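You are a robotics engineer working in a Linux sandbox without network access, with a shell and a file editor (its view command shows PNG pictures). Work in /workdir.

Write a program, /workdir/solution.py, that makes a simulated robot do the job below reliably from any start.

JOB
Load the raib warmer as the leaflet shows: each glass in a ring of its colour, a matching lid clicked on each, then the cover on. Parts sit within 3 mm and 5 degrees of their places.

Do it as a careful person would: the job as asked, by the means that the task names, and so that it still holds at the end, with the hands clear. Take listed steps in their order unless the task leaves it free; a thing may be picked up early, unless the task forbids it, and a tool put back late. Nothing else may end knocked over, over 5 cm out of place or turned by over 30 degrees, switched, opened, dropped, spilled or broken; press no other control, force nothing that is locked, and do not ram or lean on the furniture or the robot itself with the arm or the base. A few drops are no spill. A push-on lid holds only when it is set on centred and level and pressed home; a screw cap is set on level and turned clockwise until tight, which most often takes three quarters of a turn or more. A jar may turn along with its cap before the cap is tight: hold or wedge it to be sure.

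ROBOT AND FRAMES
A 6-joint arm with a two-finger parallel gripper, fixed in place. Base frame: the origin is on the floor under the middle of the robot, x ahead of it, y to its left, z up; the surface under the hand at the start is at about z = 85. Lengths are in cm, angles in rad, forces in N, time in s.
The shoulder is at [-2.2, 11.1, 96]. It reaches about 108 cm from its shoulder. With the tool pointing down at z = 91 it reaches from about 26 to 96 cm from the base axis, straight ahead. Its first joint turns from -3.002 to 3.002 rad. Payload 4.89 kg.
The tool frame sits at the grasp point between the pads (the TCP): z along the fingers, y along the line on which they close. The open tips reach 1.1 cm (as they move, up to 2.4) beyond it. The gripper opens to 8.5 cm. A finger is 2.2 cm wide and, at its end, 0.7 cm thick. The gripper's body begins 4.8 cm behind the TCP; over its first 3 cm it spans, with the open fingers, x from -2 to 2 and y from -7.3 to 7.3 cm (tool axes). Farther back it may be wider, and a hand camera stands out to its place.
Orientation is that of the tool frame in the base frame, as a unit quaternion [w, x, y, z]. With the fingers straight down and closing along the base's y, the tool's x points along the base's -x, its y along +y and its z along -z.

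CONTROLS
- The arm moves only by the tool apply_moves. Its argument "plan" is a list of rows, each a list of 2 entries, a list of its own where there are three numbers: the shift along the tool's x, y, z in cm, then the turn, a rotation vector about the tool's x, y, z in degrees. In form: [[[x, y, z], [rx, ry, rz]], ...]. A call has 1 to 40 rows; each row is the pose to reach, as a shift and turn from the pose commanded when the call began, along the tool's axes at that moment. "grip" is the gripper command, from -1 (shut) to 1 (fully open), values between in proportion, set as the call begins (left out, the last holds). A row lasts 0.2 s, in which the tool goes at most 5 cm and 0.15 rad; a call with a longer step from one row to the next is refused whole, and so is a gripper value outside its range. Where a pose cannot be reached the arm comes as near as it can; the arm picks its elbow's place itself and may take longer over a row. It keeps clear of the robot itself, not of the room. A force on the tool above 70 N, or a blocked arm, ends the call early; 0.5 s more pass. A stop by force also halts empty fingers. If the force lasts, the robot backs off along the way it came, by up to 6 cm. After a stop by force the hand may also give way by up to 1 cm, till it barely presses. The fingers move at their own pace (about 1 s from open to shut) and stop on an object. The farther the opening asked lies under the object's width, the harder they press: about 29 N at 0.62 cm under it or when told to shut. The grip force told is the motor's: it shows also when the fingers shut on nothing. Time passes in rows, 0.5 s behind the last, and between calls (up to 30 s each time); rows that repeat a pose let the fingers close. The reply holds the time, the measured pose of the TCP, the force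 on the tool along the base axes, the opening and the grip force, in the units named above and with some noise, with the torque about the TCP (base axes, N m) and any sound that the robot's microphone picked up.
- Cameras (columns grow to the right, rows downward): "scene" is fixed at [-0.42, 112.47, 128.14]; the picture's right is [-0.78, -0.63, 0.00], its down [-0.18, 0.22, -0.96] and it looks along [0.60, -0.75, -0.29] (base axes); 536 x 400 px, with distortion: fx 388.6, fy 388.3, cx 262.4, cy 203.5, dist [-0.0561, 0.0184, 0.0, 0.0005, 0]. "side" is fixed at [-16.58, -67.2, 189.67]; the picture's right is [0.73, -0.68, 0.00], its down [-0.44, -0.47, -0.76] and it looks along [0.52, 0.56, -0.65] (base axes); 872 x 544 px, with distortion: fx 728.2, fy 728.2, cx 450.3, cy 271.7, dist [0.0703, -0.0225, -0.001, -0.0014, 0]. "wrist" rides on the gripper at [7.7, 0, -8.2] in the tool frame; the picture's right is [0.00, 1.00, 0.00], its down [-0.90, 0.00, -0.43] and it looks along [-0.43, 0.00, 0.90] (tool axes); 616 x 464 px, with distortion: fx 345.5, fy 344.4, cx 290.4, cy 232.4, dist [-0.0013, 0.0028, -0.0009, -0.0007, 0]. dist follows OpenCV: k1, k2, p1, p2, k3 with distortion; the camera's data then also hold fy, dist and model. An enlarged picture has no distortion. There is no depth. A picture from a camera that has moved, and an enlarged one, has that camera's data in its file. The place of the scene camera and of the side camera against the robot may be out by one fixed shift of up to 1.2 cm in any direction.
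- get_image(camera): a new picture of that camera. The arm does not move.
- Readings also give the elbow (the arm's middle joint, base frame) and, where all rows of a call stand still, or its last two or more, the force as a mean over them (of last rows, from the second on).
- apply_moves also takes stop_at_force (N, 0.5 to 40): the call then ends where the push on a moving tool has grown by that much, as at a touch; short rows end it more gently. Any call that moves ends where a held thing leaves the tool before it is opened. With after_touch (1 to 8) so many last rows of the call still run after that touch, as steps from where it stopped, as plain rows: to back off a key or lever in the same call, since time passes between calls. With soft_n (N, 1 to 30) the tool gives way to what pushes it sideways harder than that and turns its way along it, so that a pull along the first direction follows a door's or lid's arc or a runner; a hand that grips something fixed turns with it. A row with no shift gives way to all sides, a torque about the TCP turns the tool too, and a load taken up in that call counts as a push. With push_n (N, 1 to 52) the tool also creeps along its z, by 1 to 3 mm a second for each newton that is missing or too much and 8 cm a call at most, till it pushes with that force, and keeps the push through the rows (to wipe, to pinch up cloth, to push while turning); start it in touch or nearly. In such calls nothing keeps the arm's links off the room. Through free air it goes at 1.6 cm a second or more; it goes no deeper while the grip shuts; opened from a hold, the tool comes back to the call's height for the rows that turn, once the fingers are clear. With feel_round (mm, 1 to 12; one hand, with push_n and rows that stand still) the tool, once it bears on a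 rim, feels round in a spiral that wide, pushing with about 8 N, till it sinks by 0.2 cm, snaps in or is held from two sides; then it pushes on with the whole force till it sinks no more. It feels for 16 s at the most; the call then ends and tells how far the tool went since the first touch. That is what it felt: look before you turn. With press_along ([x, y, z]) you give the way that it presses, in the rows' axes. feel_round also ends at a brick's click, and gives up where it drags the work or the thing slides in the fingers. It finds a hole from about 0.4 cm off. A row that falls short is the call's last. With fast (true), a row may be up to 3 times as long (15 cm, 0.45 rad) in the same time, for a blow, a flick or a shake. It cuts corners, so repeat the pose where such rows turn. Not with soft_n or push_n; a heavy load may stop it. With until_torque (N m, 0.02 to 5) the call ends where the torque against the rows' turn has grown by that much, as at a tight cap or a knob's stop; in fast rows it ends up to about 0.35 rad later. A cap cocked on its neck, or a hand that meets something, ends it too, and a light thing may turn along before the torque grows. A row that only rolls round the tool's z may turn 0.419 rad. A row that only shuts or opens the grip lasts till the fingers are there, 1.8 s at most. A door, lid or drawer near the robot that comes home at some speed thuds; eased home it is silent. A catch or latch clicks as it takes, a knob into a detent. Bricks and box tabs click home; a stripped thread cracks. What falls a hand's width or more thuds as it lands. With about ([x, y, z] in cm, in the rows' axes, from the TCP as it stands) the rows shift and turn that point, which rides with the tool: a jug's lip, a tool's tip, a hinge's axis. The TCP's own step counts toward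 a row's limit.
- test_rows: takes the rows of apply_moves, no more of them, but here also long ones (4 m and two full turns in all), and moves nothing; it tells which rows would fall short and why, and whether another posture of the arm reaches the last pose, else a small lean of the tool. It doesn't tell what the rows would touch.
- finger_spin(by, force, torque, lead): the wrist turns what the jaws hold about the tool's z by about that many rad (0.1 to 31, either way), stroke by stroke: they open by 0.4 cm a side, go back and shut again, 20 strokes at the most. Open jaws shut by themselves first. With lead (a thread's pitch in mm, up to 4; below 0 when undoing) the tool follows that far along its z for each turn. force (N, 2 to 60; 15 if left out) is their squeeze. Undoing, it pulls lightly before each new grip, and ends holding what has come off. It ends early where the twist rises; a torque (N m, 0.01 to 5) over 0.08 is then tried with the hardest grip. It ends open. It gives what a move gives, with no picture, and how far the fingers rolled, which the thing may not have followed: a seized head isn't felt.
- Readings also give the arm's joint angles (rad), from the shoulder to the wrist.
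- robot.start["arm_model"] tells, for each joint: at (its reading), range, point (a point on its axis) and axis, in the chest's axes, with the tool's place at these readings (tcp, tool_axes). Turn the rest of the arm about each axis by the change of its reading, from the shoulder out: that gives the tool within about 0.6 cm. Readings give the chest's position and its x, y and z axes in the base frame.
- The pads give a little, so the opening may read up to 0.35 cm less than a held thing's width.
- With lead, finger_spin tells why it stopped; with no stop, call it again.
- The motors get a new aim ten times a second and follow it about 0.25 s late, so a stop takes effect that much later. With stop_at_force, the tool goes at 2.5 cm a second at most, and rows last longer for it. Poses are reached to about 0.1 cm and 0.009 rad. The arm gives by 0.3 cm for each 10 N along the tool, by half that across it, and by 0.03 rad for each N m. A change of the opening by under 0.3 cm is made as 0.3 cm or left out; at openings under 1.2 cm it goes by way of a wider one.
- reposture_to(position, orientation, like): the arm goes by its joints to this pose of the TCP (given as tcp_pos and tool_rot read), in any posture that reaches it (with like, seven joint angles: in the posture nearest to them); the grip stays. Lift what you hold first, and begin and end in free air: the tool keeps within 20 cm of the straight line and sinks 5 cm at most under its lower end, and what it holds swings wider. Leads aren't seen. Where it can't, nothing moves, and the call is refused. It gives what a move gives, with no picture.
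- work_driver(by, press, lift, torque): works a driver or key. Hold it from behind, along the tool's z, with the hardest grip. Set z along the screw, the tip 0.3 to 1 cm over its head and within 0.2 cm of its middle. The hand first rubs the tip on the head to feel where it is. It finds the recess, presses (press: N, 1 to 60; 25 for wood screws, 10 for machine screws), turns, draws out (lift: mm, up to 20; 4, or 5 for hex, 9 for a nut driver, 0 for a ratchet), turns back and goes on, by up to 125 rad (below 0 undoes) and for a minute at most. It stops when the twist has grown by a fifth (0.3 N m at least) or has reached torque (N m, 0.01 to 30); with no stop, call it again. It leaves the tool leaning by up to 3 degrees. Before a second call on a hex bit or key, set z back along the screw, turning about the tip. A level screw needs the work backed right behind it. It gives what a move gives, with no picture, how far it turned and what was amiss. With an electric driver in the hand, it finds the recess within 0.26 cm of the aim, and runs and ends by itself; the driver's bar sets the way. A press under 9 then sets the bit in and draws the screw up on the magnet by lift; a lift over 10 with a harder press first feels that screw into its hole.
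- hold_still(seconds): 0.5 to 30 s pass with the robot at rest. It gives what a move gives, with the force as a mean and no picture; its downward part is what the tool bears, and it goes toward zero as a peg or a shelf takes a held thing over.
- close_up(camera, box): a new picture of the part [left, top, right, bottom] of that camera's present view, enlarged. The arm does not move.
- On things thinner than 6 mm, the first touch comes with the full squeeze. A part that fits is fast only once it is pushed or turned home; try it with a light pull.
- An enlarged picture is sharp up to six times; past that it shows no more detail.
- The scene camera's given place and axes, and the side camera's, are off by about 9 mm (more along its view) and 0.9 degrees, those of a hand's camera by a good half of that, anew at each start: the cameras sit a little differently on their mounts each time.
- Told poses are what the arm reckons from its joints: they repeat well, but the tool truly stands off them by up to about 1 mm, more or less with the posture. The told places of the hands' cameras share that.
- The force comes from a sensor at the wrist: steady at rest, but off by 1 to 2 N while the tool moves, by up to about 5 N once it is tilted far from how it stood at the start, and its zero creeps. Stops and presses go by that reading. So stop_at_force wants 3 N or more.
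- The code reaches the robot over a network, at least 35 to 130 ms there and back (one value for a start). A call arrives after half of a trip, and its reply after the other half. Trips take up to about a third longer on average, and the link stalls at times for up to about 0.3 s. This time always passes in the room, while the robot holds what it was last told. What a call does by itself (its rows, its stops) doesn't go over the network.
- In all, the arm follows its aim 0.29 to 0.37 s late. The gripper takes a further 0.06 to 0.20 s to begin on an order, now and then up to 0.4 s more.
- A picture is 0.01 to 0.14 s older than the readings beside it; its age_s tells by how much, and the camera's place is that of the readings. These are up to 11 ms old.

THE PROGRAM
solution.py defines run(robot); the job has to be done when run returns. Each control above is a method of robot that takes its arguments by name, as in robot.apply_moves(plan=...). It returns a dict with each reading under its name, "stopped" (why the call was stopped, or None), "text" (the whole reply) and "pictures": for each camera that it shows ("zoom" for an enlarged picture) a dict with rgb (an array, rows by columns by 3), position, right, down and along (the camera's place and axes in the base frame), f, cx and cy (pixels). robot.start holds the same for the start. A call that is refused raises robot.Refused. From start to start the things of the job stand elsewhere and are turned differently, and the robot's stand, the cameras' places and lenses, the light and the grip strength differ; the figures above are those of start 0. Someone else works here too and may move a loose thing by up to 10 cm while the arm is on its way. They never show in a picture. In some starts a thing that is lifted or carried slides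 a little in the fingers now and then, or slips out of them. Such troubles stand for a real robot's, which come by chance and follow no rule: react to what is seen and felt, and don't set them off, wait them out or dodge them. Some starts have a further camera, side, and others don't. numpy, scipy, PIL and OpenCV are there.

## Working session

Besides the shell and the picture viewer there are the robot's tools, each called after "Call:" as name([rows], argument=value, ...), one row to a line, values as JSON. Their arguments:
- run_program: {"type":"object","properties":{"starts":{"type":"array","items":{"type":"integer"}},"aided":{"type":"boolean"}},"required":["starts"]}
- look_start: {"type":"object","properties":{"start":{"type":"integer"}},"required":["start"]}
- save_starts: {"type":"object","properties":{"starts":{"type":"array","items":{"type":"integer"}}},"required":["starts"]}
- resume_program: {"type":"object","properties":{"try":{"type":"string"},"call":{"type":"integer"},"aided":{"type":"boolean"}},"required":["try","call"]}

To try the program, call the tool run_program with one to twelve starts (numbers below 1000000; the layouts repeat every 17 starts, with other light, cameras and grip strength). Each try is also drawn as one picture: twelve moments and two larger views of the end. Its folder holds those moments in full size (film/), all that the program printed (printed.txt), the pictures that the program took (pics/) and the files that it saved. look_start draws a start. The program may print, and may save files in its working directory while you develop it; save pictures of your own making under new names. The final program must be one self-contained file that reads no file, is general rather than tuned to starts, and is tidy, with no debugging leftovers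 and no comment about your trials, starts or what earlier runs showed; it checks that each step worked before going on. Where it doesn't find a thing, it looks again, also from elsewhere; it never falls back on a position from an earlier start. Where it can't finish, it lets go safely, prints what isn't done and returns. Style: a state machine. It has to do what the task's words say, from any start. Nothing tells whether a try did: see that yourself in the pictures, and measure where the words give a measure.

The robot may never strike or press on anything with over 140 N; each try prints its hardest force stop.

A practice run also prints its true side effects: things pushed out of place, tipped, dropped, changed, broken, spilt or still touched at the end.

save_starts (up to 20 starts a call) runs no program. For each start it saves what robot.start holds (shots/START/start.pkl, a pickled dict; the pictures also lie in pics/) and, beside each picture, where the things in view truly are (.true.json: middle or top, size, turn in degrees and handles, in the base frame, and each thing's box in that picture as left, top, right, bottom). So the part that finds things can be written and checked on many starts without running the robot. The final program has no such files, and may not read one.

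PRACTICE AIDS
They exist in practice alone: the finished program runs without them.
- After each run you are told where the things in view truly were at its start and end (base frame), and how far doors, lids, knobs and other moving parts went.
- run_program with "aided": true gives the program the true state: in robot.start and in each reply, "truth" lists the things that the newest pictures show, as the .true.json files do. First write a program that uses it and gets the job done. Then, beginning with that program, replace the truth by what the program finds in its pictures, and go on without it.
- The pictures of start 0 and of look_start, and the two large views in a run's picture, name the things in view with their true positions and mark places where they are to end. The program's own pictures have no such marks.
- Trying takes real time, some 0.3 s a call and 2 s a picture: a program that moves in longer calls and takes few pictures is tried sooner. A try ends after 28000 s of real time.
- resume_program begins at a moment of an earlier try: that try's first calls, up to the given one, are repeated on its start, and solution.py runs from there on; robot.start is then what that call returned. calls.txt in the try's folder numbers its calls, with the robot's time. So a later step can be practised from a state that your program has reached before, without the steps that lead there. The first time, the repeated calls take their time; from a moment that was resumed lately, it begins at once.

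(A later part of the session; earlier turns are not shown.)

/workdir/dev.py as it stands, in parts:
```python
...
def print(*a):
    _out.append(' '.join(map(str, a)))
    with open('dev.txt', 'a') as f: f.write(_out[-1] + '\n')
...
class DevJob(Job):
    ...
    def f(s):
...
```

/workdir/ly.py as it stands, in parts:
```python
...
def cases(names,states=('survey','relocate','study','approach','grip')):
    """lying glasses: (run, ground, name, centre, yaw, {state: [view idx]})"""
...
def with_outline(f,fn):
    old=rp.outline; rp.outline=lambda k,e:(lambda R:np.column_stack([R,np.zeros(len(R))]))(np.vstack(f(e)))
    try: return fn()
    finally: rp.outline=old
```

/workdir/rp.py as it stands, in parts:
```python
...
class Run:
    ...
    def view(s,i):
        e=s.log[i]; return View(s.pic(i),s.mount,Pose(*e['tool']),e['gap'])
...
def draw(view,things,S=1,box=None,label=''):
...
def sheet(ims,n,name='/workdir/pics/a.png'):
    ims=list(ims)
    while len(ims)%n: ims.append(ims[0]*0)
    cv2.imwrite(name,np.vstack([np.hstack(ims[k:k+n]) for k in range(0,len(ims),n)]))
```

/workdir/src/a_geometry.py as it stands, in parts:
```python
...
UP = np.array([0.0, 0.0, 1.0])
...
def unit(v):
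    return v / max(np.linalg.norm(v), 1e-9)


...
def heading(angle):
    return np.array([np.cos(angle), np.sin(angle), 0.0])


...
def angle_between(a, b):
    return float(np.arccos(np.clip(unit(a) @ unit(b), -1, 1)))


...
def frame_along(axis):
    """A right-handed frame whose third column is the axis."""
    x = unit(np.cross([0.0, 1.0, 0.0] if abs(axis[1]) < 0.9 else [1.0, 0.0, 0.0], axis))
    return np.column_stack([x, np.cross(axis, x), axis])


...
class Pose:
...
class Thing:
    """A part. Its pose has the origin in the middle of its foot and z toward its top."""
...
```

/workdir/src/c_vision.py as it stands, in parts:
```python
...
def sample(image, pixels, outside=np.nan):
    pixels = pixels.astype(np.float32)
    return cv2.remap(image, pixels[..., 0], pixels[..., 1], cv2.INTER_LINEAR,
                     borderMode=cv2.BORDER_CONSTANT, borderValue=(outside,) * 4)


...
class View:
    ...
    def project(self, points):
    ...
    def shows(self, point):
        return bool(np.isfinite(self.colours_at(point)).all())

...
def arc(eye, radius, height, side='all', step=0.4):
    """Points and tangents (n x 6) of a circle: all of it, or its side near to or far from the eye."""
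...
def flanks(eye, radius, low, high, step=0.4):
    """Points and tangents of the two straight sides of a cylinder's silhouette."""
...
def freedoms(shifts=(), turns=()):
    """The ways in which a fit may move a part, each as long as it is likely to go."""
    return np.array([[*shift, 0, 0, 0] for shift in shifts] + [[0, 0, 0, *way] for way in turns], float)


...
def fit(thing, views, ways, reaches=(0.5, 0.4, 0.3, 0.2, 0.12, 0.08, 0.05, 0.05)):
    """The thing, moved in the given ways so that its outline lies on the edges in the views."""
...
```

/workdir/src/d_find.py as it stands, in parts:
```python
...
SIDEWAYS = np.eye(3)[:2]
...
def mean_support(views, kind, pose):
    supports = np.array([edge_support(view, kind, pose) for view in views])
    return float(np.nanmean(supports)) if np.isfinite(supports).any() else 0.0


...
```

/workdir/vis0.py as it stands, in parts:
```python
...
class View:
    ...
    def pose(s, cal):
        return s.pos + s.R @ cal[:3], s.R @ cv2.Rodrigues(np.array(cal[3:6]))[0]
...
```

```bash
cd /workdir && sed -n 1,260p src/g_job.py
```

```text
# ---------------------------------------------------------------- the job

# The leaflet's order: white, pink, green, first the glasses and then the lids.
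STEPS = [(kind, ring) for kind in ('glass', 'lid') for ring in (6, 1, 3, 5, 0, 2, 4)] + [('cover', 6)]
MOST_TROUBLES, MOST_MOVES = 8, 8


def step_name(step):
    kind, ring = step
    return name_of(kind, ring_colour(ring))


class Job:
    """The state machine. Each state is a method that returns the next one."""

    def __init__(self, robot):
        self.robot, self.arm = robot, Arm(robot)
        self.mount = np.zeros(6)
        self.warmer = self.ground = None
        self.loose = []
        self.done = []
        self.thing = None
        self.hold = None
        self.goal = None
        self.troubles = self.surveys = self.moves = 0

    def run(self):
        state = self.find_warmer
        while state:
            try:
                state = state()
            except (Trouble, self.robot.Refused) as trouble:
                print(f'{step_name(self.step)}: {trouble}')
                self.troubles += 1
                state = self.recover if self.troubles < MOST_TROUBLES else self.give_up
        for step in STEPS[len(self.done):]:
            print(f'Not done: the {step_name(step)} is not in its place.')

    # What is known

    @property
    def step(self):
        return STEPS[min(len(self.done), len(STEPS) - 1)]

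    @property
    def safe_level(self):
        counter = self.ground.counter if self.ground else ROUGH_COUNTER
        return counter + BOARD_THICKNESS + SIZE['cover'][1] + 1.7 + WARMER_FLOOR * (len(self.done) == len(STEPS))

    def seated(self, step):
        """The part of a step as it is to sit."""
        kind, ring = step
        foot = self.warmer.pose.apply(ring_centre(ring) + UP * LID_SEAT * (kind == 'lid'))
        return Thing(kind, Pose(foot, np.eye(3)), '' if kind == 'cover' else ring_colour(ring))

    def held(self):
        return replace(self.thing, pose=self.arm.pose @ self.hold)

    def set_hold(self, thing):
        """Notes how the part sits between the pads, which centre it and keep its axis along them."""
        axis = unit(thing.pose.axis @ self.arm.pose.axes * [1, 0, 1])
        middle = self.arm.pose.local(thing.middle) * [1, 0, 1]
        self.hold = Pose(middle - axis * SIZE[thing.kind][1] / 2, turn([0, np.arctan2(axis[0], axis[2]), 0]))

    def holding(self):
        return self.hold is not None and abs(self.arm.gap - GRIP_WIDTH[self.thing.kind]) < 0.5

    def planner(self):
        return Planner(self.arm, self.ground, [self.warmer, *map(self.seated, self.done), *self.loose],
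                       GRIP_WIDTH[self.thing.kind] + 1.2)

    def effort(self, tool):
        """A small cost for leaning the tool and for turning it from how it stands."""
        return angle_between(tool.axis, -UP) + 0.1 * np.linalg.norm(tool.axes - self.arm.pose.axes)

    # Moving and looking

    def shape(self):
        """Points of the hand and of what it holds, in the tool frame."""
        points = [box_points(box, 99) for box in hand_boxes(self.arm.gap)]
        return np.vstack(points + ([rim_points(replace(self.thing, pose=self.hold))] if self.hold else []))

    def behind(self, tool):
        return max(self.ground.behind(tool.apply(self.shape())), 0.0) if self.ground else 0.0

    def travel(self, goal):
        """Goes up, across and down to the goal. It keeps out of the room behind the board while it can."""
        arm, goal = self.arm, self.arm.drawn_in(goal)
        way = [arm.drawn_in(max(pose, self.raised(pose), key=lambda p: p.position[2])) for pose in arm.way_to(goal)]
        if max(map(self.behind, way)) < 1 or (flat_distance(goal.position, arm.pose.position) < 3
                                              and np.linalg.norm(goal.axes - arm.pose.axes) < 0.5):
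            return arm.move(*way, goal)
        across = [pose.shifted(-self.behind(pose) * self.ground.board.axes[:, 1]) for pose in way]
        arm.move(way[0], *across)
        arm.move(way[-1], goal, warily=self.behind(goal) > 1)

    def raised(self, tool):
        """The tool pose at the height at which it passes over everything."""
        return tool.shifted(UP * (self.safe_level - tool.apply(self.shape())[:, 2].min()))

    def look(self):
        picture = self.arm.picture()
        return View(picture, self.mount, self.arm.pose, self.arm.gap)

    def look_at(self, target, distance, roll=0.0, lean=0.0, slant=0.23):
        """A view of the target, whose line of sight makes the slant with the tool.

        The roll and the lean are counted from the way away from the robot. The tool leans
        farther if its reach or the things behind the board ask for it.
        """
        outward = bearing(target - self.arm.shoulder)
        for more in np.arange(0, 0.9, 0.1):
            axes = turn(-(lean + more) * heading(outward + np.pi / 2)) @ turn(UP * (outward + roll)) @ DOWN
            sight = axes @ [-np.sin(slant), 0.0, np.cos(slant)]
            tool = Pose(target - axes @ CAMERA - distance * sight, axes)
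            tool = tool.shifted(sight / sight[2] * max(self.raised(tool).position[2] - tool.position[2], 0))
            if self.arm.reaches(tool) and not self.behind(tool):
                break
        self.travel(tool)
        view = self.look()
        if self.hold and self.thing.kind != 'cover':
            view.hide(rim_points(self.held()))
        return view

    def track_warmer(self, views):
        """Brings the warmer's place up to date. False if it is not about where it was."""
        if self.step[0] == 'cover':
            marks = replace(self.warmer, kind='lids')
        else:
            marks, views = self.warmer, [view.without(map(self.seated, self.done)) for view in views]
        marks = best_fit(marks, views, freedoms(SIDEWAYS * 0.5, [UP * 0.03]), freedoms(SIDEWAYS * 0.5))
        if marks.support > 0.45:
            self.warmer = replace(marks, kind='warmer')
        return marks.support > 0.45

    def measure_hold(self, view):
        """Corrects how the part sits in the fingers, where it can only slide and tip between the pads."""
        x, y, z = self.arm.pose.axes.T
        thing = best_fit(self.held(), [view], freedoms([x * 0.15, y * 0.03, z * 0.3], [y * 0.08]),
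                         freedoms([x * 0.5, z * 0.6], [y * 0.2]))
        if thing.support > SEEN:
            self.set_hold(thing)
        if thing.kind != 'cover':
            view.hide(rim_points(self.held()))

    def placings(self, pose):
        """The tool poses that put the held part at this pose, turned any way about the upright."""
        for spin in np.radians(np.arange(0, 360, 5)):
            tool = Pose(pose.position, turn(UP * spin) @ pose.axes) @ self.hold.inverse()
            yield tool, self.effort(tool)

    def levelled(self, foot):
        """The tool pose, turned as little as may be, that has the held part upright with its foot there."""
        axis = self.held().pose.axis
        axes = turn(unit(np.cross(axis, UP)) * angle_between(axis, UP)) @ self.arm.pose.axes
        return Pose(foot - axes @ self.hold.position, axes)

    def let_go(self):
        self.arm.set_gap(GRIP_WIDTH[self.thing.kind] + 1.1)
        self.hold = None
        self.arm.move(self.arm.drawn_in(self.raised(self.arm.pose)))
        self.arm.set_gap(FULL_GAP)

    # The states

    def find_warmer(self):
        counter = self.ground.counter if self.ground else ROUGH_COUNTER
        places = [self.arm.shoulder + reach * heading(angle) for reach in (66, 46)
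                  for angle in np.radians([15, 45, -15, 75, -45, -75])]
        for place in ([self.warmer.pose.position] if self.warmer else []) + places:
            view = self.look_at(at_height(place, counter), 44)
            warmer = spot_warmer(view, counter)
            if warmer and not self.ground:
                self.warmer = warmer
                return self.calibrate
            if warmer:
                turns = (warmer.pose @ Pose(np.zeros(3), turn(UP * third * 2 * np.pi / 3)) for third in range(3))
                self.warmer.pose = min(turns, key=lambda pose: np.linalg.norm(pose.axes - self.warmer.pose.axes))
                if self.track_warmer([self.look_at(self.warmer.top, 30)]):
                    return self.aim if self.hold else self.survey
        raise Trouble('the warmer was not found')

    def calibrate(self):
        top, aside = self.warmer.top, 17 * heading(bearing(self.warmer.top - self.arm.shoulder) + np.pi / 2)
        views = [self.look_at(*how) for how in ((top - aside, 42), (top, 26, -1.5, 0.3), (top, 25, -0.6, -0.15),
                                                (top, 32, 0.0, 0.35), (top, 25, 0.6, -0.15), (top, 26, 1.5, 0.3),
                                                (top + aside, 42))]
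        sightings = [(view, spot_warmer(view, ROUGH_COUNTER)) for view in views]
        sightings = [(view, warmer) for view, warmer in sightings if warmer]
        if len(sightings) < 6:
            raise Trouble('the warmer does not show from all sides')
        mount, self.warmer = calibrate(*zip(*sightings))
        if not self.warmer.support > 0.6:
            raise Trouble('the views of the warmer do not agree')
        self.mount = mount
        self.ground = Ground(self.warmer, counter_colour(views))
        for view, _ in sightings:
            self.ground.add(view)
        self.ground.fit_board()
        return self.survey

    def survey(self):
        """Looks along the board, each time from other places, and lists what is still to be loaded."""
        ground, views = self.ground, []
        half = max(ground.board_half[0], 45) + 6
        sides = ((-7, 9), (14, -18), (2, 20), (-24, 4))[self.surveys % 4]
        roll = (0.0, 0.5, -0.5)[self.surveys % 3]
        self.surveys += 1
        middle = ground.board.position if self.surveys > 1 else at_height(self.warmer.pose.position, ground.counter)
        middle = middle - ground.board.local(middle)[1] * ground.board.axes[:, 1]
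        for index, along in enumerate(np.linspace(-half, half, 10)):
            target = middle + ground.board.axes @ [along, sides[index % 2], 0]
            square = bearing(ground.board.axes[:, 1]) - bearing(target - self.arm.shoulder)
            views.append(self.look_at(target, 40, square + roll))
            ground.add(views[-1])
        ground.fit_board()
        missing = self.take_stock(views, lambda place: ground.off_board(place) < 28)
        if not self.track_warmer(nearest_views(views, self.warmer.top, 3)):
            return self.find_warmer
        return self.survey if missing and self.surveys == 1 else self.choose

    def take_stock(self, views, covered):
        """Lists anew the loose parts at the places that the views cover. Gives the names still missing."""
        loaded = np.array([solid for thing in [self.warmer, *map(self.seated, self.done)] for solid in solids(thing)])
        heights = [WARMER_FLOOR, RING_TOP] + [WARMER_FLOOR + SIZE['glass'][1] + 0.2] * bool(self.done)
        perches = [(self.warmer.pose.apply(UP * height), SIZE['warmer'][0]) for height in heights]
        perches += [(cover.pose.apply(UP * DOME_HEIGHT), SIZE['cover'][0]) for cover in self.loose if cover.kind == 'cover']
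        known = [thing for thing in self.loose if not covered(thing.middle)]
        missing = Counter(map(step_name, STEPS[len(self.done):]))

        def possible(thing):
            return gap_to(thing.middle[None], loaded) > -0.3

        found = find_things(views, self.ground, missing, covered, possible)
        lacking = missing - Counter(thing.name for thing in known + found if thing.support > LIKELY)
        found = distinct(found + find_things(views, self.ground, lacking, covered, possible, perches))
        self.loose = []
        for thing in [thing for thing in found if thing.support > SURE] + known + found:
            if missing[thing.name] and all(np.linalg.norm(thing.middle - other.middle) > 2 for other in self.loose):
                missing[thing.name] -= 1
                self.loose.append(thing)
        return +missing

    def relocate(self):
        """Looks for the part round the place where it was last."""
        self.moves += 1
        if self.moves > MOST_MOVES:
            raise Trouble('it is not where it was seen')
        place = at_height(self.thing.middle, self.ground.counter)
        self.arm.set_gap(FULL_GAP)
        views = [self.look_at(place, 38, roll) for roll in (-1.0, 0.0, 1.0)]
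        missing = self.take_stock(views, lambda point: flat_distance(point, place) < 20)
        return self.survey if self.thing.name in missing else self.choose

    def choose(self):
        """Picks a part for the step."""
        choices = [thing for thing in self.loose if thing.name == step_name(self.step)]
        if not choices:
```

```bash
cd /workdir && sed -n 261,500p src/g_job.py; cat dev.py build.sh show.sh ed.py rp.py ly.py t20.py
```

```text
            raise Trouble('it was not found')
        self.thing = min(choices, key=lambda thing: thing.tilt - thing.support)
        on_edge = self.thing.kind == 'lid' and abs(self.ground.off_board(self.thing.middle)) < SIZE['lid'][0]
        return self.study if self.thing.tilt > 0 or on_edge else self.approach

    def study(self):
        """Looks from near by at a part that may be tilted, turned over or on its side."""
        views = [self.look_at(self.thing.middle, 22, roll, slant=0.58) for roll in (-2.3, -1.0, 1.5)]
        seen = refine_both_ways(self.thing, views, self.ground)
        if not seen.support > SEEN:
            return self.relocate
        self.thing.pose = seen.pose
        return self.approach

    def still_there(self, view):
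        """Corrects the part's place by a view. False if the part does not show there."""
        seen = best_fit(self.thing, [view], freedoms([*SIDEWAYS * 0.5, UP * 0.02]), freedoms(SIDEWAYS * 0.3))
        if seen.support > SEEN:
            self.thing.pose = seen.pose
        return seen.support > SEEN

    def approach(self):
        """Brings the hand over the part, and makes sure of its place, its colour and which side is up."""
        thing = self.thing
        self.travel(self.choose_grasp().shifted(UP * HOVER))
        view = self.look()
        if not self.still_there(view) or paint_of(thing, [view] + thing.views, self.ground.white)[0] != thing.colour:
            return self.relocate
        if thing.tilt == 0 and right_way_round(thing, [view]) is not thing:
            thing.pose = thing.turned_over().pose
            return self.study
        return self.grip

    def choose_grasp(self):
        """The grasp that has room and leaves the least to do."""
        kind, axis = self.thing.kind, self.thing.pose.axis

        def cost(tool):
            pitch = angle_between(tool.axis, -axis)
            further = 1.0 * (pitch > FITTING_PITCH[kind]) + 2.5 * (pitch > RIGHTING_PITCH[kind])
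            return self.effort(tool) + 1.5 * min(pitch, FITTING_PITCH[kind]) + further

        tool, shortfall = self.planner().best((tool, cost(tool)) for tool in grasps(self.thing))
        if shortfall > 1.5:
            raise Trouble('the hand has no room to take it')
        return tool

    def grip(self):
        arm, thing, tool = self.arm, self.thing, self.choose_grasp()
        if np.linalg.norm(tool.axes - arm.pose.axes) > 0.3:
            self.travel(tool.shifted(UP * HOVER))
        arm.set_gap(GRIP_WIDTH[thing.kind] + 1.3)
        arm.move(arm.drawn_in(tool.shifted(UP * (HOVER - 1))))
        if arm.feel_down(tool, 4, 0.6):
            arm.rise(0.25)
        aimed_at = thing.middle
        if (arm.pose.position[2] > tool.position[2] + 0.7 or not self.still_there(self.look())
                or flat_distance(thing.middle, aimed_at) > 0.5):
            arm.move(arm.drawn_in(self.raised(arm.pose)))
            return self.relocate
        arm.set_gap(0)
        self.set_hold(thing)
        if not self.holding():
            raise Trouble(f'the fingers closed to {arm.gap} cm')
        self.loose.remove(thing)
        arm.rise(4)
        return self.aim

    def aim(self):
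        """Carries the part to beside its place, and measures both in one picture."""
        kind, ring = self.step
        tool, shortfall = self.planner().best(self.placings(self.seated(self.step).pose))
        if shortfall > 0.6 or angle_between(self.hold.axis, -UP) > FITTING_PITCH[kind] + 0.05:
            return self.park
        self.travel(self.raised(tool).shifted(-4 * (kind != 'cover') * unit(at_height(tool.axes[:, 0], 0))))
        if not self.holding():
            raise Trouble('it has left the fingers')
        view = self.look()
        self.measure_hold(view)
        glass = best_fit(self.seated(('glass', ring)), [view], freedoms([*SIDEWAYS * 0.3, UP * 0.03]),
                         freedoms(SIDEWAYS * 0.25)) if kind == 'lid' else None
        if not self.track_warmer([view]):
            return self.find_warmer
        if glass and not glass.support > SEEN:
            raise Trouble('its glass does not show')
        self.goal = self.seated(self.step).pose.position
        if glass:
            self.goal = at_height(glass.top, self.goal[2])
        return self.set_in

    def set_in(self):
        """Lowers the part until it bears, and checks by the depth that it went in."""
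        arm, kind = self.arm, self.step[0]
        tool = self.levelled(self.goal)
        arm.move(self.raised(tool))
        depth = {'glass': 1.3, 'lid': 0.7, 'cover': 0.8}[kind]
        if not arm.feel_down(tool.shifted(-UP * 0.7), 6, depth + 1.0):
            raise Trouble('it met nothing where it should bear')
        if self.holding() and self.held().pose.position[2] > self.goal[2] + 0.5 * depth:
            arm.feel_round(9)
        if not self.holding():
            raise Trouble('it has left the fingers')
        if self.held().pose.position[2] > self.goal[2] + 0.6 * depth:
            raise Trouble('it bears on the rim')
        if kind == 'lid':
            return self.press_held
        self.let_go()
        return self.check

    def press_held(self):
        """Presses the lid home while the fingers hold it level."""
        clicked = self.arm.heard('snap', 'click')
        if not clicked and angle_between(self.arm.pose.axis, -UP) < 0.2:
            self.arm.feel_down(self.arm.pose.shifted(-UP * 1.5), 22, 1.5)
            clicked = self.arm.heard('snap', 'click')
            self.arm.move(self.levelled(self.goal + UP * 0.1))
        self.let_go()
        return self.check if clicked else self.press_top

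    def press_top(self):
        """Presses the lid home with the shut fingertips."""
        arm, lid = self.arm, self.inspect()
        arm.set_gap(0)
        tips = Pose(at_height(lid.top, self.seated(self.step).top[2]) + UP * tip_reach(0), DOWN)
        poses = (Pose(tips.position, turn(UP * spin) @ DOWN) for spin in np.radians(np.arange(0, 360, 10)))
        tool = min(filter(arm.reaches, poses), key=self.effort)
        self.travel(tool.shifted(UP * 1.2))
        arm.feel_down(tool.shifted(-UP * 2.0), 32, 2.4)
        clicked = arm.heard('snap', 'click')
        arm.move(self.raised(tool))
        arm.set_gap(FULL_GAP)
        if not clicked:
            raise Trouble('it did not click')
        return self.check

    def inspect(self):
        """The step's part, as seen in its place."""
        seat = self.seated(self.step)
        outward = bearing(seat.top - self.arm.shoulder)
        roll = (bearing(-self.arm.pose.axes[:, 0]) - outward + np.pi) % (2 * np.pi) - np.pi
        view = self.look_at(seat.top, 20, np.clip(roll, -2.4, 2.4))
        tilts = SIDEWAYS * (0.1 if seat.kind == 'lid' else 0.02)
        seen = best_fit(seat, [view], freedoms([*SIDEWAYS * 0.5, UP * 0.3], tilts), freedoms(SIDEWAYS * 0.3))
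        off = seen.top - seat.top
        if not (seen.support > SEEN and np.hypot(off[0], off[1]) < 0.45 and abs(off[2]) < 0.5 and seen.tilt < 0.12):
            raise Trouble('it does not sit in its place')
        return seen

    def check(self):
        self.inspect()
        self.done.append(self.step)
        self.troubles = self.moves = 0
        return self.choose if len(self.done) < len(STEPS) else self.withdraw

    def free_spots(self):
        """Bare places on the counter in front of the board, the roomiest first."""
        ground, spots = self.ground, []
        for along in np.arange(-45, 46, 7.5):
            spot = ground.board.apply(np.array([along, -ground.board_half[1] - 13, 0]))
            near = np.linalg.norm(ground.places - spot, axis=2) < 6
            room = min([flat_distance(spot, thing.middle) - SIZE[thing.kind][0] for thing in [self.warmer, *self.loose]])
            if ground.bare[near].sum() > 0.8 * ground.seen[near].sum() and 42 < flat_distance(spot, self.arm.shoulder) < 80:
                spots.append((min(room, 14) - 0.05 * flat_distance(spot, self.arm.pose.position), spot))
        return [spot for _, spot in sorted(spots, key=lambda pair: -pair[0])]

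    def parking(self):
        """The tool pose that sets the held part down on a free spot, as nearly upright as the hand can turn it."""
        planner, kind = self.planner(), self.thing.kind
        for tilt in np.radians(PARKING_TILTS[kind]):
            for spot in self.free_spots():
                tool, shortfall = planner.best(
                    (tool, cost + 0.3 * (tool @ self.hold).axis @ unit(spot - self.arm.shoulder))
                    for side in {tilt, -tilt} for tool, cost in self.placings(resting(kind, spot, side))
                    if angle_between(tool.axis, -UP) < MOST_LEAN)
                if shortfall < 0.3:
                    return tool
        raise Trouble('there is no room to set it down')

    def park(self):
        """Sets the part down, to take it anew in a better way."""
        self.moves += 1
        if self.moves > MOST_MOVES:
            raise Trouble('it cannot be taken so that it fits its place')
        self.travel(self.parking().shifted(UP * HOVER))
        self.measure_hold(self.look())
        tool = self.parking()
        self.travel(tool.shifted(UP * 4)) if np.linalg.norm(tool.axes - self.arm.pose.axes) > 0.3 else None
        self.arm.move(tool.shifted(UP * 4))
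        if not self.arm.feel_down(tool.shifted(-UP * 1.0), 4, 1.8) or not self.holding():
            raise Trouble('it was not set down')
        self.thing = replace(self.held(), views=[])
        self.let_go()
        if self.thing.tilt > 0.2:
            return self.relocate
        self.thing.pose = Pose(at_height(self.thing.middle, self.ground.counter), np.eye(3))
        self.loose.append(self.thing)
        return self.approach

    def recover(self):
        """Gets clear, and looks anew."""
        dropped = self.hold and not self.holding()
        if dropped:
            self.thing, self.hold = self.held(), None
        if not self.hold:
            self.arm.set_gap(max(self.arm.gap, 6.0))
        if self.raised(self.arm.pose).position[2] > self.arm.pose.position[2]:
            self.arm.follow([self.arm.drawn_in(self.raised(self.arm.pose))])
        if self.hold:
            return self.aim if self.troubles % 2 else self.park
        self.arm.set_gap(FULL_GAP)
        return self.relocate if dropped else self.survey if self.ground else self.find_warmer

    def give_up(self):
        """Puts down what the hand holds, and gets clear."""
        try:
            if self.holding():
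                self.moves = 0
                self.park()
            self.withdraw()
        except (Trouble, self.robot.Refused) as trouble:
            print(f'Could not get clear: {trouble}')

    def withdraw(self):
        self.arm.move(self.arm.drawn_in(self.raised(self.arm.pose).shifted(UP * 10)))


def run(robot):
    Job(robot).run()


# ======== development wrapper
import pickle, time, traceback
np.set_printoptions(precision=2, suppress=True, linewidth=200)
STOP_AFTER = None
import builtins
_out = []
def print(*a):
    _out.append(' '.join(map(str, a)))
    with open('dev.txt', 'a') as f: f.write(_out[-1] + '\n')
class Proxy:
    def __init__(s, robot):
        s.r = robot; s.start = robot.start; s.Refused = robot.Refused; s.truth = []; s.log = []; s.n = 0; s.state = ''; s.job = None
    def __getattr__(s, name):
        f = getattr(s.r, name)
        def call(**kw):
            o = f(**kw); s.n += 1
            if name in ('get_image', 'close_up'):
                s.truth = o.get('truth', []); j = s.job
                s.log.append(dict(state=s.state, n=s.n, kind=name, tool=(j.arm.pose.position, j.arm.pose.axes), gap=j.arm.gap, truth=s.truth, step=j.step, done=len(j.done),
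                                  hold=None if j.hold is None else (j.hold.position, j.hold.axes), mount=j.mount,
                                  thing=None if j.thing is None else (j.thing.kind, j.thing.colour, j.thing.pose.position, j.thing.pose.axes),
                                  warmer=None if j.warmer is None else (j.warmer.pose.position, j.warmer.pose.axes)))
            elif name == 'apply_moves':
                ex = [l[:70] for l in o['text'].split('\n') if not l.startswith(('clock','tcp_pos','tool_rot','force','ft_t','finger_gap','gripper_f','joint','elbow','chest','mean force','stops so far'))]
                if ex or 'stop_at_force' in kw or 'push_n' in kw: print('   ~', s.n, np.array(o['tcp_pos']), 'F', o['force'], 'gap', o['finger_gap'], [e.replace('the force on the tool changed by as much as was asked; the commanded','force')[:60] if 'force on the tool changed' not in e else e[:18] for e in ex])
            return o
        return call
def tname(t): return t['name'].replace('raib ', '').replace('warmer cover', 'cover')
def err(px, thing):
    c = [t for t in px.truth if tname(t) == thing.name]
    if not c: return 'no truth'
    t = min(c, key=lambda t: np.linalg.norm(thing.middle - t['centre']))
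    return 'err %s tilt %.0f/%s' % (thing.middle - t['centre'], np.degrees(thing.tilt), t['tilt'])
class DevJob(Job):
    def track_warmer(s, views):
        p = s.warmer.pose.position; ok = Job.track_warmer(s, views)
        print('   warmer', ok, 's%.2f' % s.warmer.support, 'moved', s.warmer.pose.position - p, err(s.robot, s.warmer)); return ok
    def measure_hold(s, view):
        h = s.held(); Job.measure_hold(s, view); k = s.held()
        print('   hold s%.2f' % edge_support(View(*s._last), k.kind, k.pose), 'change', s.arm.pose.axes.T @ (k.middle - h.middle), '%.1f' % np.degrees(angle_between(h.pose.axis, k.pose.axis)), err(s.robot, k))
    def look(s):
        picture = s.arm.picture(); s.robot.log[-1]['tool'] = (s.arm.pose.position, s.arm.pose.axes); s._last = (picture, s.mount, s.arm.pose, s.arm.gap)
        return View(*s._last)
    def still_there(s, v):
        p = s.thing.middle; ok = Job.still_there(s, v)
        print('   there', ok, 's%.2f' % edge_support(View(*s._last), s.thing.kind, s.thing.pose), 'moved', s.thing.middle - p, err(s.robot, s.thing)); return ok
    def inspect(s):
        t = Job.inspect(s); print('   inspect s%.2f' % t.support, 'off', t.top - s.seated(s.step).top, err(s.robot, t)); return t
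RESUME = None
_snaps = []
def pk(t): return t and (t.kind, t.pose.position, t.pose.axes, t.colour, t.support)
def unpk(a): return a and Thing(a[0], Pose(a[1], a[2]), a[3], [], a[4])
def snap(s, name):
    _snaps.append(dict(n=s.robot.n, state=name, done=list(s.done), loose=[pk(t) for t in s.loose], thing=pk(s.thing), ti=s.loose.index(s.thing) if s.thing in s.loose else None,
        hold=s.hold and (s.hold.position, s.hold.axes), goal=s.goal, warmer=pk(s.warmer), mount=s.mount, surveys=s.surveys))
def restore(px, where, n):
    S = pickle.load(open('/workdir/runs/%s/snaps.pkl' % where, 'rb')); px.start = S['start']; job = DevJob(px); px.job = job
    d = [d for d in S['snaps'] if d['n'] == n][-1]; px.n = n
    job.done, job.goal, job.mount, job.surveys, job.warmer = d['done'], d['goal'], d['mount'], d['surveys'], unpk(d['warmer'])
    job.loose = [unpk(t) for t in d['loose']]; job.thing = unpk(d['thing']) if d['ti'] is None else job.loose[d['ti']]; job.hold = d['hold'] and Pose(*d['hold'])
    job.ground = Ground(job.warmer, None); job.ground.__dict__.update(S['ground']); job.ground.board = Pose(*job.ground.board)
    job.arm.take(px.hold_still(seconds=0.5)); first = getattr(job, d['state'])
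    def once():
        del job.find_warmer; return first
    job.find_warmer = once
    return job
def wrap(name):
    def f(s):
        s.robot.state = name; t0 = time.process_time(); n0 = s.robot.n
        snap(s, name)
        if STOP_AFTER and STOP_AFTER(s, name): return None
        try: nxt = getattr(Job, name)(s)
        except Trouble as e:
            print('TROUBLE in', name, 'call', s.robot.n, e); raise
        info = ''
        if name == 'calibrate': info = '%s %s s%.2f %s' % (s.mount[:3], np.degrees(s.mount[3:]), s.warmer.support, err(s.robot, s.warmer))
        if name in ('survey', 'relocate'): info = ''.join('\n      %s s%.2f %s tilt %.0f' % (t.name, t.support, t.middle, np.degrees(t.tilt)) for t in s.loose)
        if name in ('approach', 'study'): info = '%s %s %s' % (s.thing.name, s.thing.middle, err(s.robot, s.thing))
        if name == 'park': info = 'tilt %.0f lean %.0f' % (np.degrees(s.thing.tilt), np.degrees(angle_between(s.arm.pose.axis, -UP)))
        if name == 'grip' and s.hold: info = 'gap %s lean %.0f pitch %.0f roll %.0f' % (s.arm.gap, np.degrees(angle_between(s.arm.pose.axis, -UP)), np.degrees(angle_between(s.hold.axis, -UP)), np.degrees(s.arm.posture(s.arm.pose)[5]))
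        if name == 'aim' and nxt == s.set_in:
            info = 'goal %s' % s.goal
            if s.step[0] == 'lid': info += ' glass ' + err(s.robot, replace(s.seated(('glass', s.step[1])), pose=Pose(s.goal - UP * LID_SEAT, np.eye(3))))
        if name != 'choose': print('%s [%d] %.1fs %s' % (name, n0, time.process_time() - t0, info))
        return nxt
    return f
for _n in [n for n in ('find_warmer calibrate survey choose approach grip aim set_in press_held press_top check park recover give_up withdraw review relocate study pull_test').split() if hasattr(Job, n)]: setattr(DevJob, _n, wrap(_n))
def run(robot):
    px = Proxy(robot); job = restore(px, *RESUME) if RESUME else DevJob(px); px.job = job
    try: job.run()
    except Exception: traceback.print_exc(); print(traceback.format_exc())
    print('END done', len(job.done), 'calls', px.n, 'clock', job.arm.reply.get('clock'))
    builtins.print(_out[-1], 'troubles', sum(l.startswith('TROUBLE') for l in _out))
    pickle.dump(px.log, open('log.pkl', 'wb'))
    start = {k: v for k, v in px.start.items() if k not in ('pictures', 'truth')}; start['pictures'] = {'wrist': {k: v for k, v in px.start['pictures']['wrist'].items() if k != 'rgb'}}
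    g = job.ground and dict(job.ground.__dict__, board=(job.ground.board.position, job.ground.board.axes))
    pickle.dump(dict(start=start, snaps=_snaps, ground=g), open('snaps.pkl', 'wb'))
#!/bin/bash
# build.sh final | dev ['extra python']
cat src/[a-g]_*.py > solution.py
if [ "$1" != final ]; then cat dev.py >> solution.py; echo "$2" >> solution.py; fi
python3 -c "import ast;ast.parse(open('solution.py').read())" && wc -l solution.py
#!/bin/bash
# show.sh RUN [all] : the noteworthy lines of a run's dev log
for d in runs/$1*; do echo "== $d"
if [ "$2" = all ]; then grep -v '^      ' $d/dev.txt | cut -c1-175; else
grep -v '^      ' $d/dev.txt | grep -E "^(TROUBLE|END|Not|Trace|relocate|study|park|survey|press_top|calibrate|find_w|review|Could|[A-Za-z]*Error)|False|went since|left the|lean [1-9][0-9]|limit" | cut -c1-150; fi; done
def sub(f,a,b):
    f={'a':'src/a_geometry.py','b':'src/b_hand.py','c':'src/c_vision.py','d':'src/d_find.py','e':'src/e_arm.py','f':'src/f_plan.py','g':'src/g_job.py'}.get(f,f)
    s=open(f).read(); assert s.count(a)==1,(f,a,s.count(a)); open(f,'w').write(s.replace(a,b))
def between(f,a,b,new):
    f={'a':'src/a_geometry.py','b':'src/b_hand.py','c':'src/c_vision.py','d':'src/d_find.py','e':'src/e_arm.py','f':'src/f_plan.py','g':'src/g_job.py'}.get(f,f)
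    s=open(f).read(); assert s.count(a)==1,(f,a,s.count(a)); i=s.index(a); j=s.index(b,i+1) if b else len(s); open(f,'w').write(s[:i]+new+s[j:])
"""offline replay helpers"""
import glob,json,pickle,time,sys,warnings
warnings.simplefilter('ignore')
for f in sorted(glob.glob('/workdir/src/[a-g]_*.py')): exec(compile(open(f).read(),f,'exec'))
np.set_printoptions(precision=2,suppress=True,linewidth=200)
def tname(t): return t['name'].replace('raib ','').replace('warmer cover','cover')
class Run:
    def __init__(s,pat):
        s.d=sorted(glob.glob(f'/workdir/runs/{pat}*'))[0]; s.log=pickle.load(open(s.d+'/log.pkl','rb'))
        s.files=[f for f in sorted(glob.glob(s.d+'/pics/*.png')) if not f.split('/')[-1].startswith('000_')]
        s.files=s.files[len(s.files)-len(s.log):]
        s.mount=s.log[-1]['mount']
    def pic(s,i):
        j=json.load(open(s.files[i][:-4]+'.json')); j['rgb']=cv2.imread(s.files[i])[:,:,::-1].copy(); return j
    def view(s,i):
        e=s.log[i]; return View(s.pic(i),s.mount,Pose(*e['tool']),e['gap'])
    def idx(s,state): return [i for i,e in enumerate(s.log) if e['state']==state]
    def thing(s,i):
        k,c,p,a=s.log[i]['thing']; return Thing(k,Pose(p,a),c)
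    def ground(s):
        cal=[s.view(i) for i in s.idx('calibrate')]; sv=s.idx('survey')[:10]
        g=Ground(Thing('warmer',Pose(*s.log[sv[0]]['warmer'])),counter_colour(cal))
        for v in cal+[s.view(i) for i in sv]: g.add(v)
        g.fit_board(); return g
def draw(view,things,S=1,box=None,label=''):
    im=np.uint8(np.clip(view.whole-8,0,255))[:,:,::-1].copy(); im[np.isnan(view.image[...,0])]//=2
    x0,y0=(0,0) if box is None else box[:2]; w,h=(im.shape[1],im.shape[0]) if box is None else box[2:]
    im=cv2.warpAffine(im,np.float32([[S,0,-x0*S],[0,S,-y0*S]]),(int(w*S),int(h*S)),flags=cv2.INTER_CUBIC)
    for t in things:
        pts,g,o,st=match_edges(view,t.kind,t.pose,0.05); tol=np.maximum(1.0,0.07*np.linalg.norm(g,axis=1))
        for q,ok in zip(view.project(pts),(np.abs(o)<tol)&(st>0.055)):
            cv2.circle(im,tuple(int(v) for v in np.round((q-[x0,y0])*S)),1,(255,0,0) if ok else (0,0,255),-1)
    cv2.putText(im,label,(3,14),0,.45,(0,255,255),1)
    return im
def zoomed(view,thing,size=300,label=''):
    p=view.project(rim_points(thing)); c=(p.min(0)+p.max(0))/2; h=np.ptp(p,axis=0).max()*.62
    im=draw(view,[thing],size/(2*h),[c[0]-h,c[1]-h,2*h,2*h],label+' %.2f'%edge_support(view,thing.kind,thing.pose)); return cv2.resize(im,(size,size))
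def sheet(ims,n,name='/workdir/pics/a.png'):
    ims=list(ims)
    while len(ims)%n: ims.append(ims[0]*0)
    cv2.imwrite(name,np.vstack([np.hstack(ims[k:k+n]) for k in range(0,len(ims),n)]))
from rp import *
import rp
def cases(names,states=('survey','relocate','study','approach','grip')):
    """lying glasses: (run, ground, name, centre, yaw, {state: [view idx]})"""
    for name in names:
        r=Run(name); g=r.ground(); C={}
        for i,e in enumerate(r.log):
            if e['hold'] is not None: continue
            for x in e['truth']:
                if 'glass' in x['name'] and 80<x['tilt']<100 and e['state'] in states:
                    C.setdefault((tname(x),tuple(x['centre']),x['yaw']),{}).setdefault(e['state'],[]).append(i)
        for (n,c,yaw),S in C.items(): yield r,g,n,np.array(c),yaw,S
def with_outline(f,fn):
    old=rp.outline; rp.outline=lambda k,e:(lambda R:np.column_stack([R,np.zeros(len(R))]))(np.vstack(f(e)))
    try: return fn()
    finally: rp.outline=old
from ly import *
fill=lambda e:drum(e,2.1,0.2,5.0)[1:]+[arc(e,1.92,5.7,'near'),arc(e,2.08,6.2,'all' if e[2]>6.2 else 'near')]
EL=dict(fl=lambda e:[flanks(e,2.1,.3,5)],outer=lambda e:[flanks(e,2.28,.3,5)],botn=lambda e:[arc(e,2.1,.2,'near')],botf=lambda e:[arc(e,2.1,.2,'far')],topn=lambda e:[arc(e,1.92,5.7,'near')],topf=lambda e:[arc(e,1.92,5.7,'far')],lipn=lambda e:[arc(e,2.08,6.2,'near')],lipf=lambda e:[arc(e,2.08,6.2,'far')])
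print(' '*22,*[k.rjust(10) for k in EL]); ims=[]
for r,g,n,c,yaw,S in cases(['014_start104','014_start108','014_start116']):
    if 'study' not in S or len(S['study'])<3: continue
    V=[r.view(i) for i in S['study'][-3:]]
    if not all(v.shows(c) for v in V): continue
    def go():
        F=[fit(Thing('glass',Pose(c+UP*.07-3.1*heading(a),frame_along(heading(a)))),V,freedoms([*SIDEWAYS*.1,UP*.03],[UP*.5])) for a in np.arange(12)*np.pi/6]
        return sorted([(mean_support(V,'glass',f.pose),f) for f in F],key=lambda p:-p[0])
    F=with_outline(fill,go); s,f=F[0]; s2=[q for q,h in F if h.pose.axis@f.pose.axis<0][0]
    print(n,c,yaw,'axis %.0f'%np.degrees(bearing(f.pose.axis)),'s %.2f other way %.2f'%(s,s2),f.middle-c)
    for v in V:
        out=[]
        for k,e in EL.items():
            pts,gr,o,st=with_outline(e,lambda:match_edges(v,'glass',f.pose,0.08)) if len(np.vstack(e(f.pose.local(v.camera.position)))) else ([],[],[],np.zeros(0))
            ok=st>.06
            if ok.sum()<2: out.append('         -'); continue
            way=f.pose.axis if k not in('fl','outer') else (lambda l:(np.c_[l[:,:2],0*l[:,0]]/2.2)@f.pose.axes.T)(f.pose.local(pts))
            q=(gr*way).sum(1); out.append('%5.2f/%.2f'%(np.median((o/q)[ok]),np.median(st)))
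        print('   eye angle %3.0f      '%np.degrees(angle_between(v.camera.position-f.middle,f.pose.axis)),*out)
        ims.append(with_outline(fill,lambda:zoomed(v,f,200)))
sheet(ims[:27],9)
```

```bash
cd /workdir && cat > t21.py <<'E'
from ly import *
ims=[]
for r,g,n,c,yaw,S in cases(['014_start104','014_start108','014_start116']):
    print(r.d[-8:],n,c,yaw,{k:len(v) for k,v in S.items()})
    for st in ('study','approach'):
      for i in S.get(st,[])[-3:]:
        v=r.view(i)
        if not v.shows(c): continue
        d=np.linalg.norm(v.camera.position-c)
        if d>30: continue
        p=v.project(c[None])[0]; h=345*4.6/d
        im=draw(v,[],260/(2*h),[p[0]-h,p[1]-h,2*h,2*h],'%s %s y%d'%(r.d[-3:],n[:5],yaw)); im=cv2.resize(im,(260,260))
        q=v.project(np.array([c,c+4*heading(np.radians(yaw+90))])); q=np.int32((q-p+h)*260/(2*h))
        cv2.circle(im,tuple(int(a) for a in q[1]),3,(0,0,255),-1)
        ims.append(im)
print(len(ims))
sheet(ims[:24],6)
E
python3 t21.py
```

```text
start104 green glass [ 87.4 -24.7  87.3] -92.0 {'survey': 10, 'approach': 7, 'grip': 7, 'study': 3}
start104 green glass [40.3 21.2 87.3] 160.0 {'relocate': 6, 'survey': 90, 'study': 3}
start108 pink glass [ 51.3 -18.9  87.3] -91.0 {'survey': 90, 'approach': 4, 'grip': 4, 'study': 6, 'relocate': 3}
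start108 green glass [ 87.5 -15.7  87.3] 91.0 {'survey': 90, 'approach': 8, 'grip': 8, 'study': 9, 'relocate': 3}
start116 pink glass [ 56.6 -33.2  87.3] 90.0 {'survey': 40, 'approach': 7, 'grip': 7, 'study': 18, 'relocate': 15}
start116 pink glass [ 91.7 -25.9  87.3] -94.0 {'survey': 30, 'approach': 3, 'grip': 3, 'study': 6, 'relocate': 3}
start116 pink glass [43.4  2.2 87.3] 126.0 {'relocate': 3, 'survey': 10, 'study': 3, 'approach': 1, 'grip': 1}
start116 pink glass [49.   3.7 87.3] 95.0 {'relocate': 3, 'study': 3, 'approach': 1, 'grip': 1}
start116 pink glass [48.6  3.7 87.3] 91.0 {'relocate': 3, 'study': 3, 'approach': 1, 'grip': 1}
start116 pink glass [49.   4.  87.3] 90.0 {'relocate': 3, 'study': 3, 'approach': 1, 'grip': 1}
26
```

View /workdir/pics/a.png

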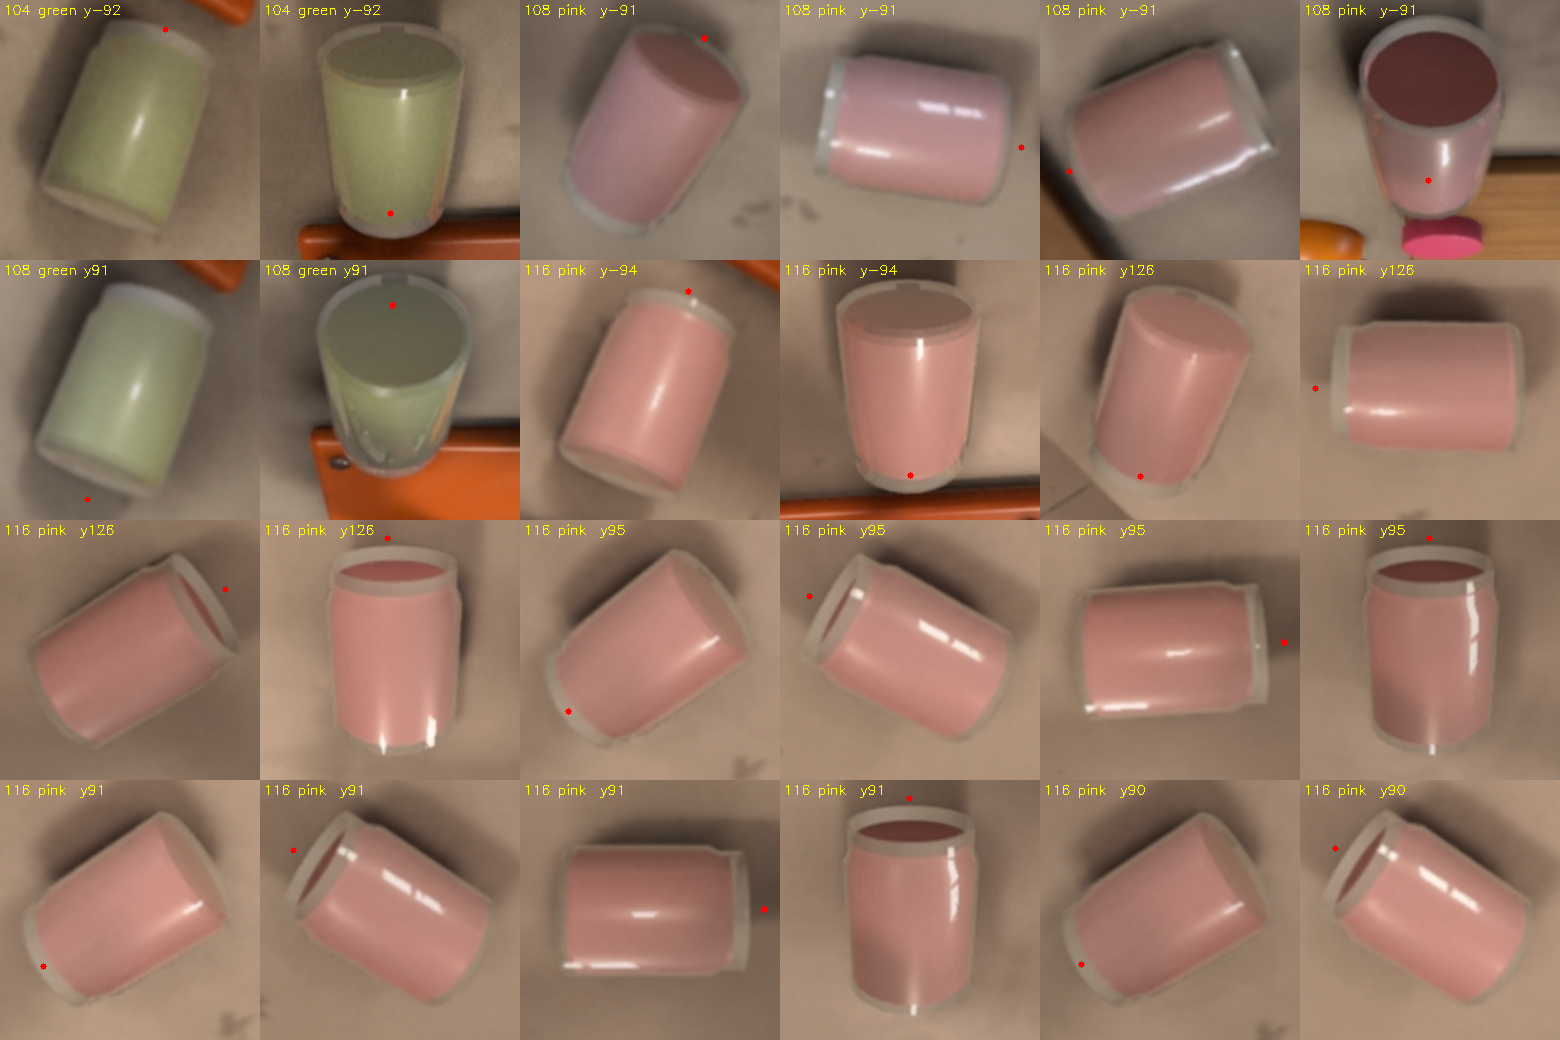

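```bash
cd /workdir && cat > t22.py <<'E'
from ly import *
# rectified pictures of lying glasses: unwrap onto the plane through the axis, facing the eye
ims=[]
fill=lambda e:[arc(e,2.1,.2,'all' if e[2]<0 else 'near'),flanks(e,2.12,.3,5.2),arc(e,1.92,5.7,'near'),arc(e,2.08,6.2,'all' if e[2]>6.2 else 'near')]
for r,g,n,c,yaw,S in cases(['014_start116','014_start108']):
    if c[0]>60 or 'study' not in S: continue
    V=[r.view(i) for i in S['study'][-3:]]
    if not all(v.shows(c) for v in V): continue
    def go():
        F=[fit(Thing('glass',Pose(c+UP*.07-3.1*heading(a),frame_along(heading(a)))),V,freedoms([*SIDEWAYS*.1,UP*.03],[UP*.5])) for a in np.radians([yaw+90,yaw-90])]
        return sorted([(mean_support(V,'glass',f.pose),f) for f in F],key=lambda p:-p[0])
    F=with_outline(fill,go); s,f=F[0]; print(n,c,s,F[1][0],f.middle-c)
    v=min(V,key=lambda v:abs(angle_between(v.camera.position-f.middle,f.pose.axis)-np.pi/2))
    e=v.camera.position-f.middle; a=f.pose.axis; side=unit(np.cross(a,e))
    z,y=np.meshgrid(np.arange(-1,7.2,1/80),np.arange(-3,3,1/80))
    P=f.pose.position+z[...,None]*a+y[...,None]*side
    im=np.uint8(np.clip(np.nan_to_num(sample(v.image,v.project(P)))-8,0,255))[:,:,::-1].copy()
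    for k in range(7): cv2.line(im,(80+80*k,0),(80+80*k,25),(0,255,255)); cv2.line(im,(80+80*k,455),(80+80*k,480),(0,255,255))
    for k in (-2.3,-2,2,2.3): cv2.line(im,(0,int(240+80*k)),(40,int(240+80*k)),(0,255,255)); cv2.line(im,(616,int(240+80*k)),(656,int(240+80*k)),(0,255,255))
    ims.append(im)
sheet(ims[:4],2)
E
python3 t22.py
```

```text
pink glass [43.4  2.2 87.3] 0.5715134636815203 0.4192291959167494 [-0.11 -0.    0.05]
pink glass [49.   3.7 87.3] 0.5881722565132255 0.39822694445385753 [-0.08  0.    0.06]
pink glass [48.6  3.7 87.3] 0.6019379060840025 0.48413047425902694 [-0.09 -0.01  0.06]
pink glass [49.   4.  87.3] 0.5546225060421895 0.4199960587286738 [-0.12  0.01  0.06]
pink glass [ 51.3 -18.9  87.3] 0.5421888021664916 0.3916663679571313 [-0.01 -0.06  0.08]
```

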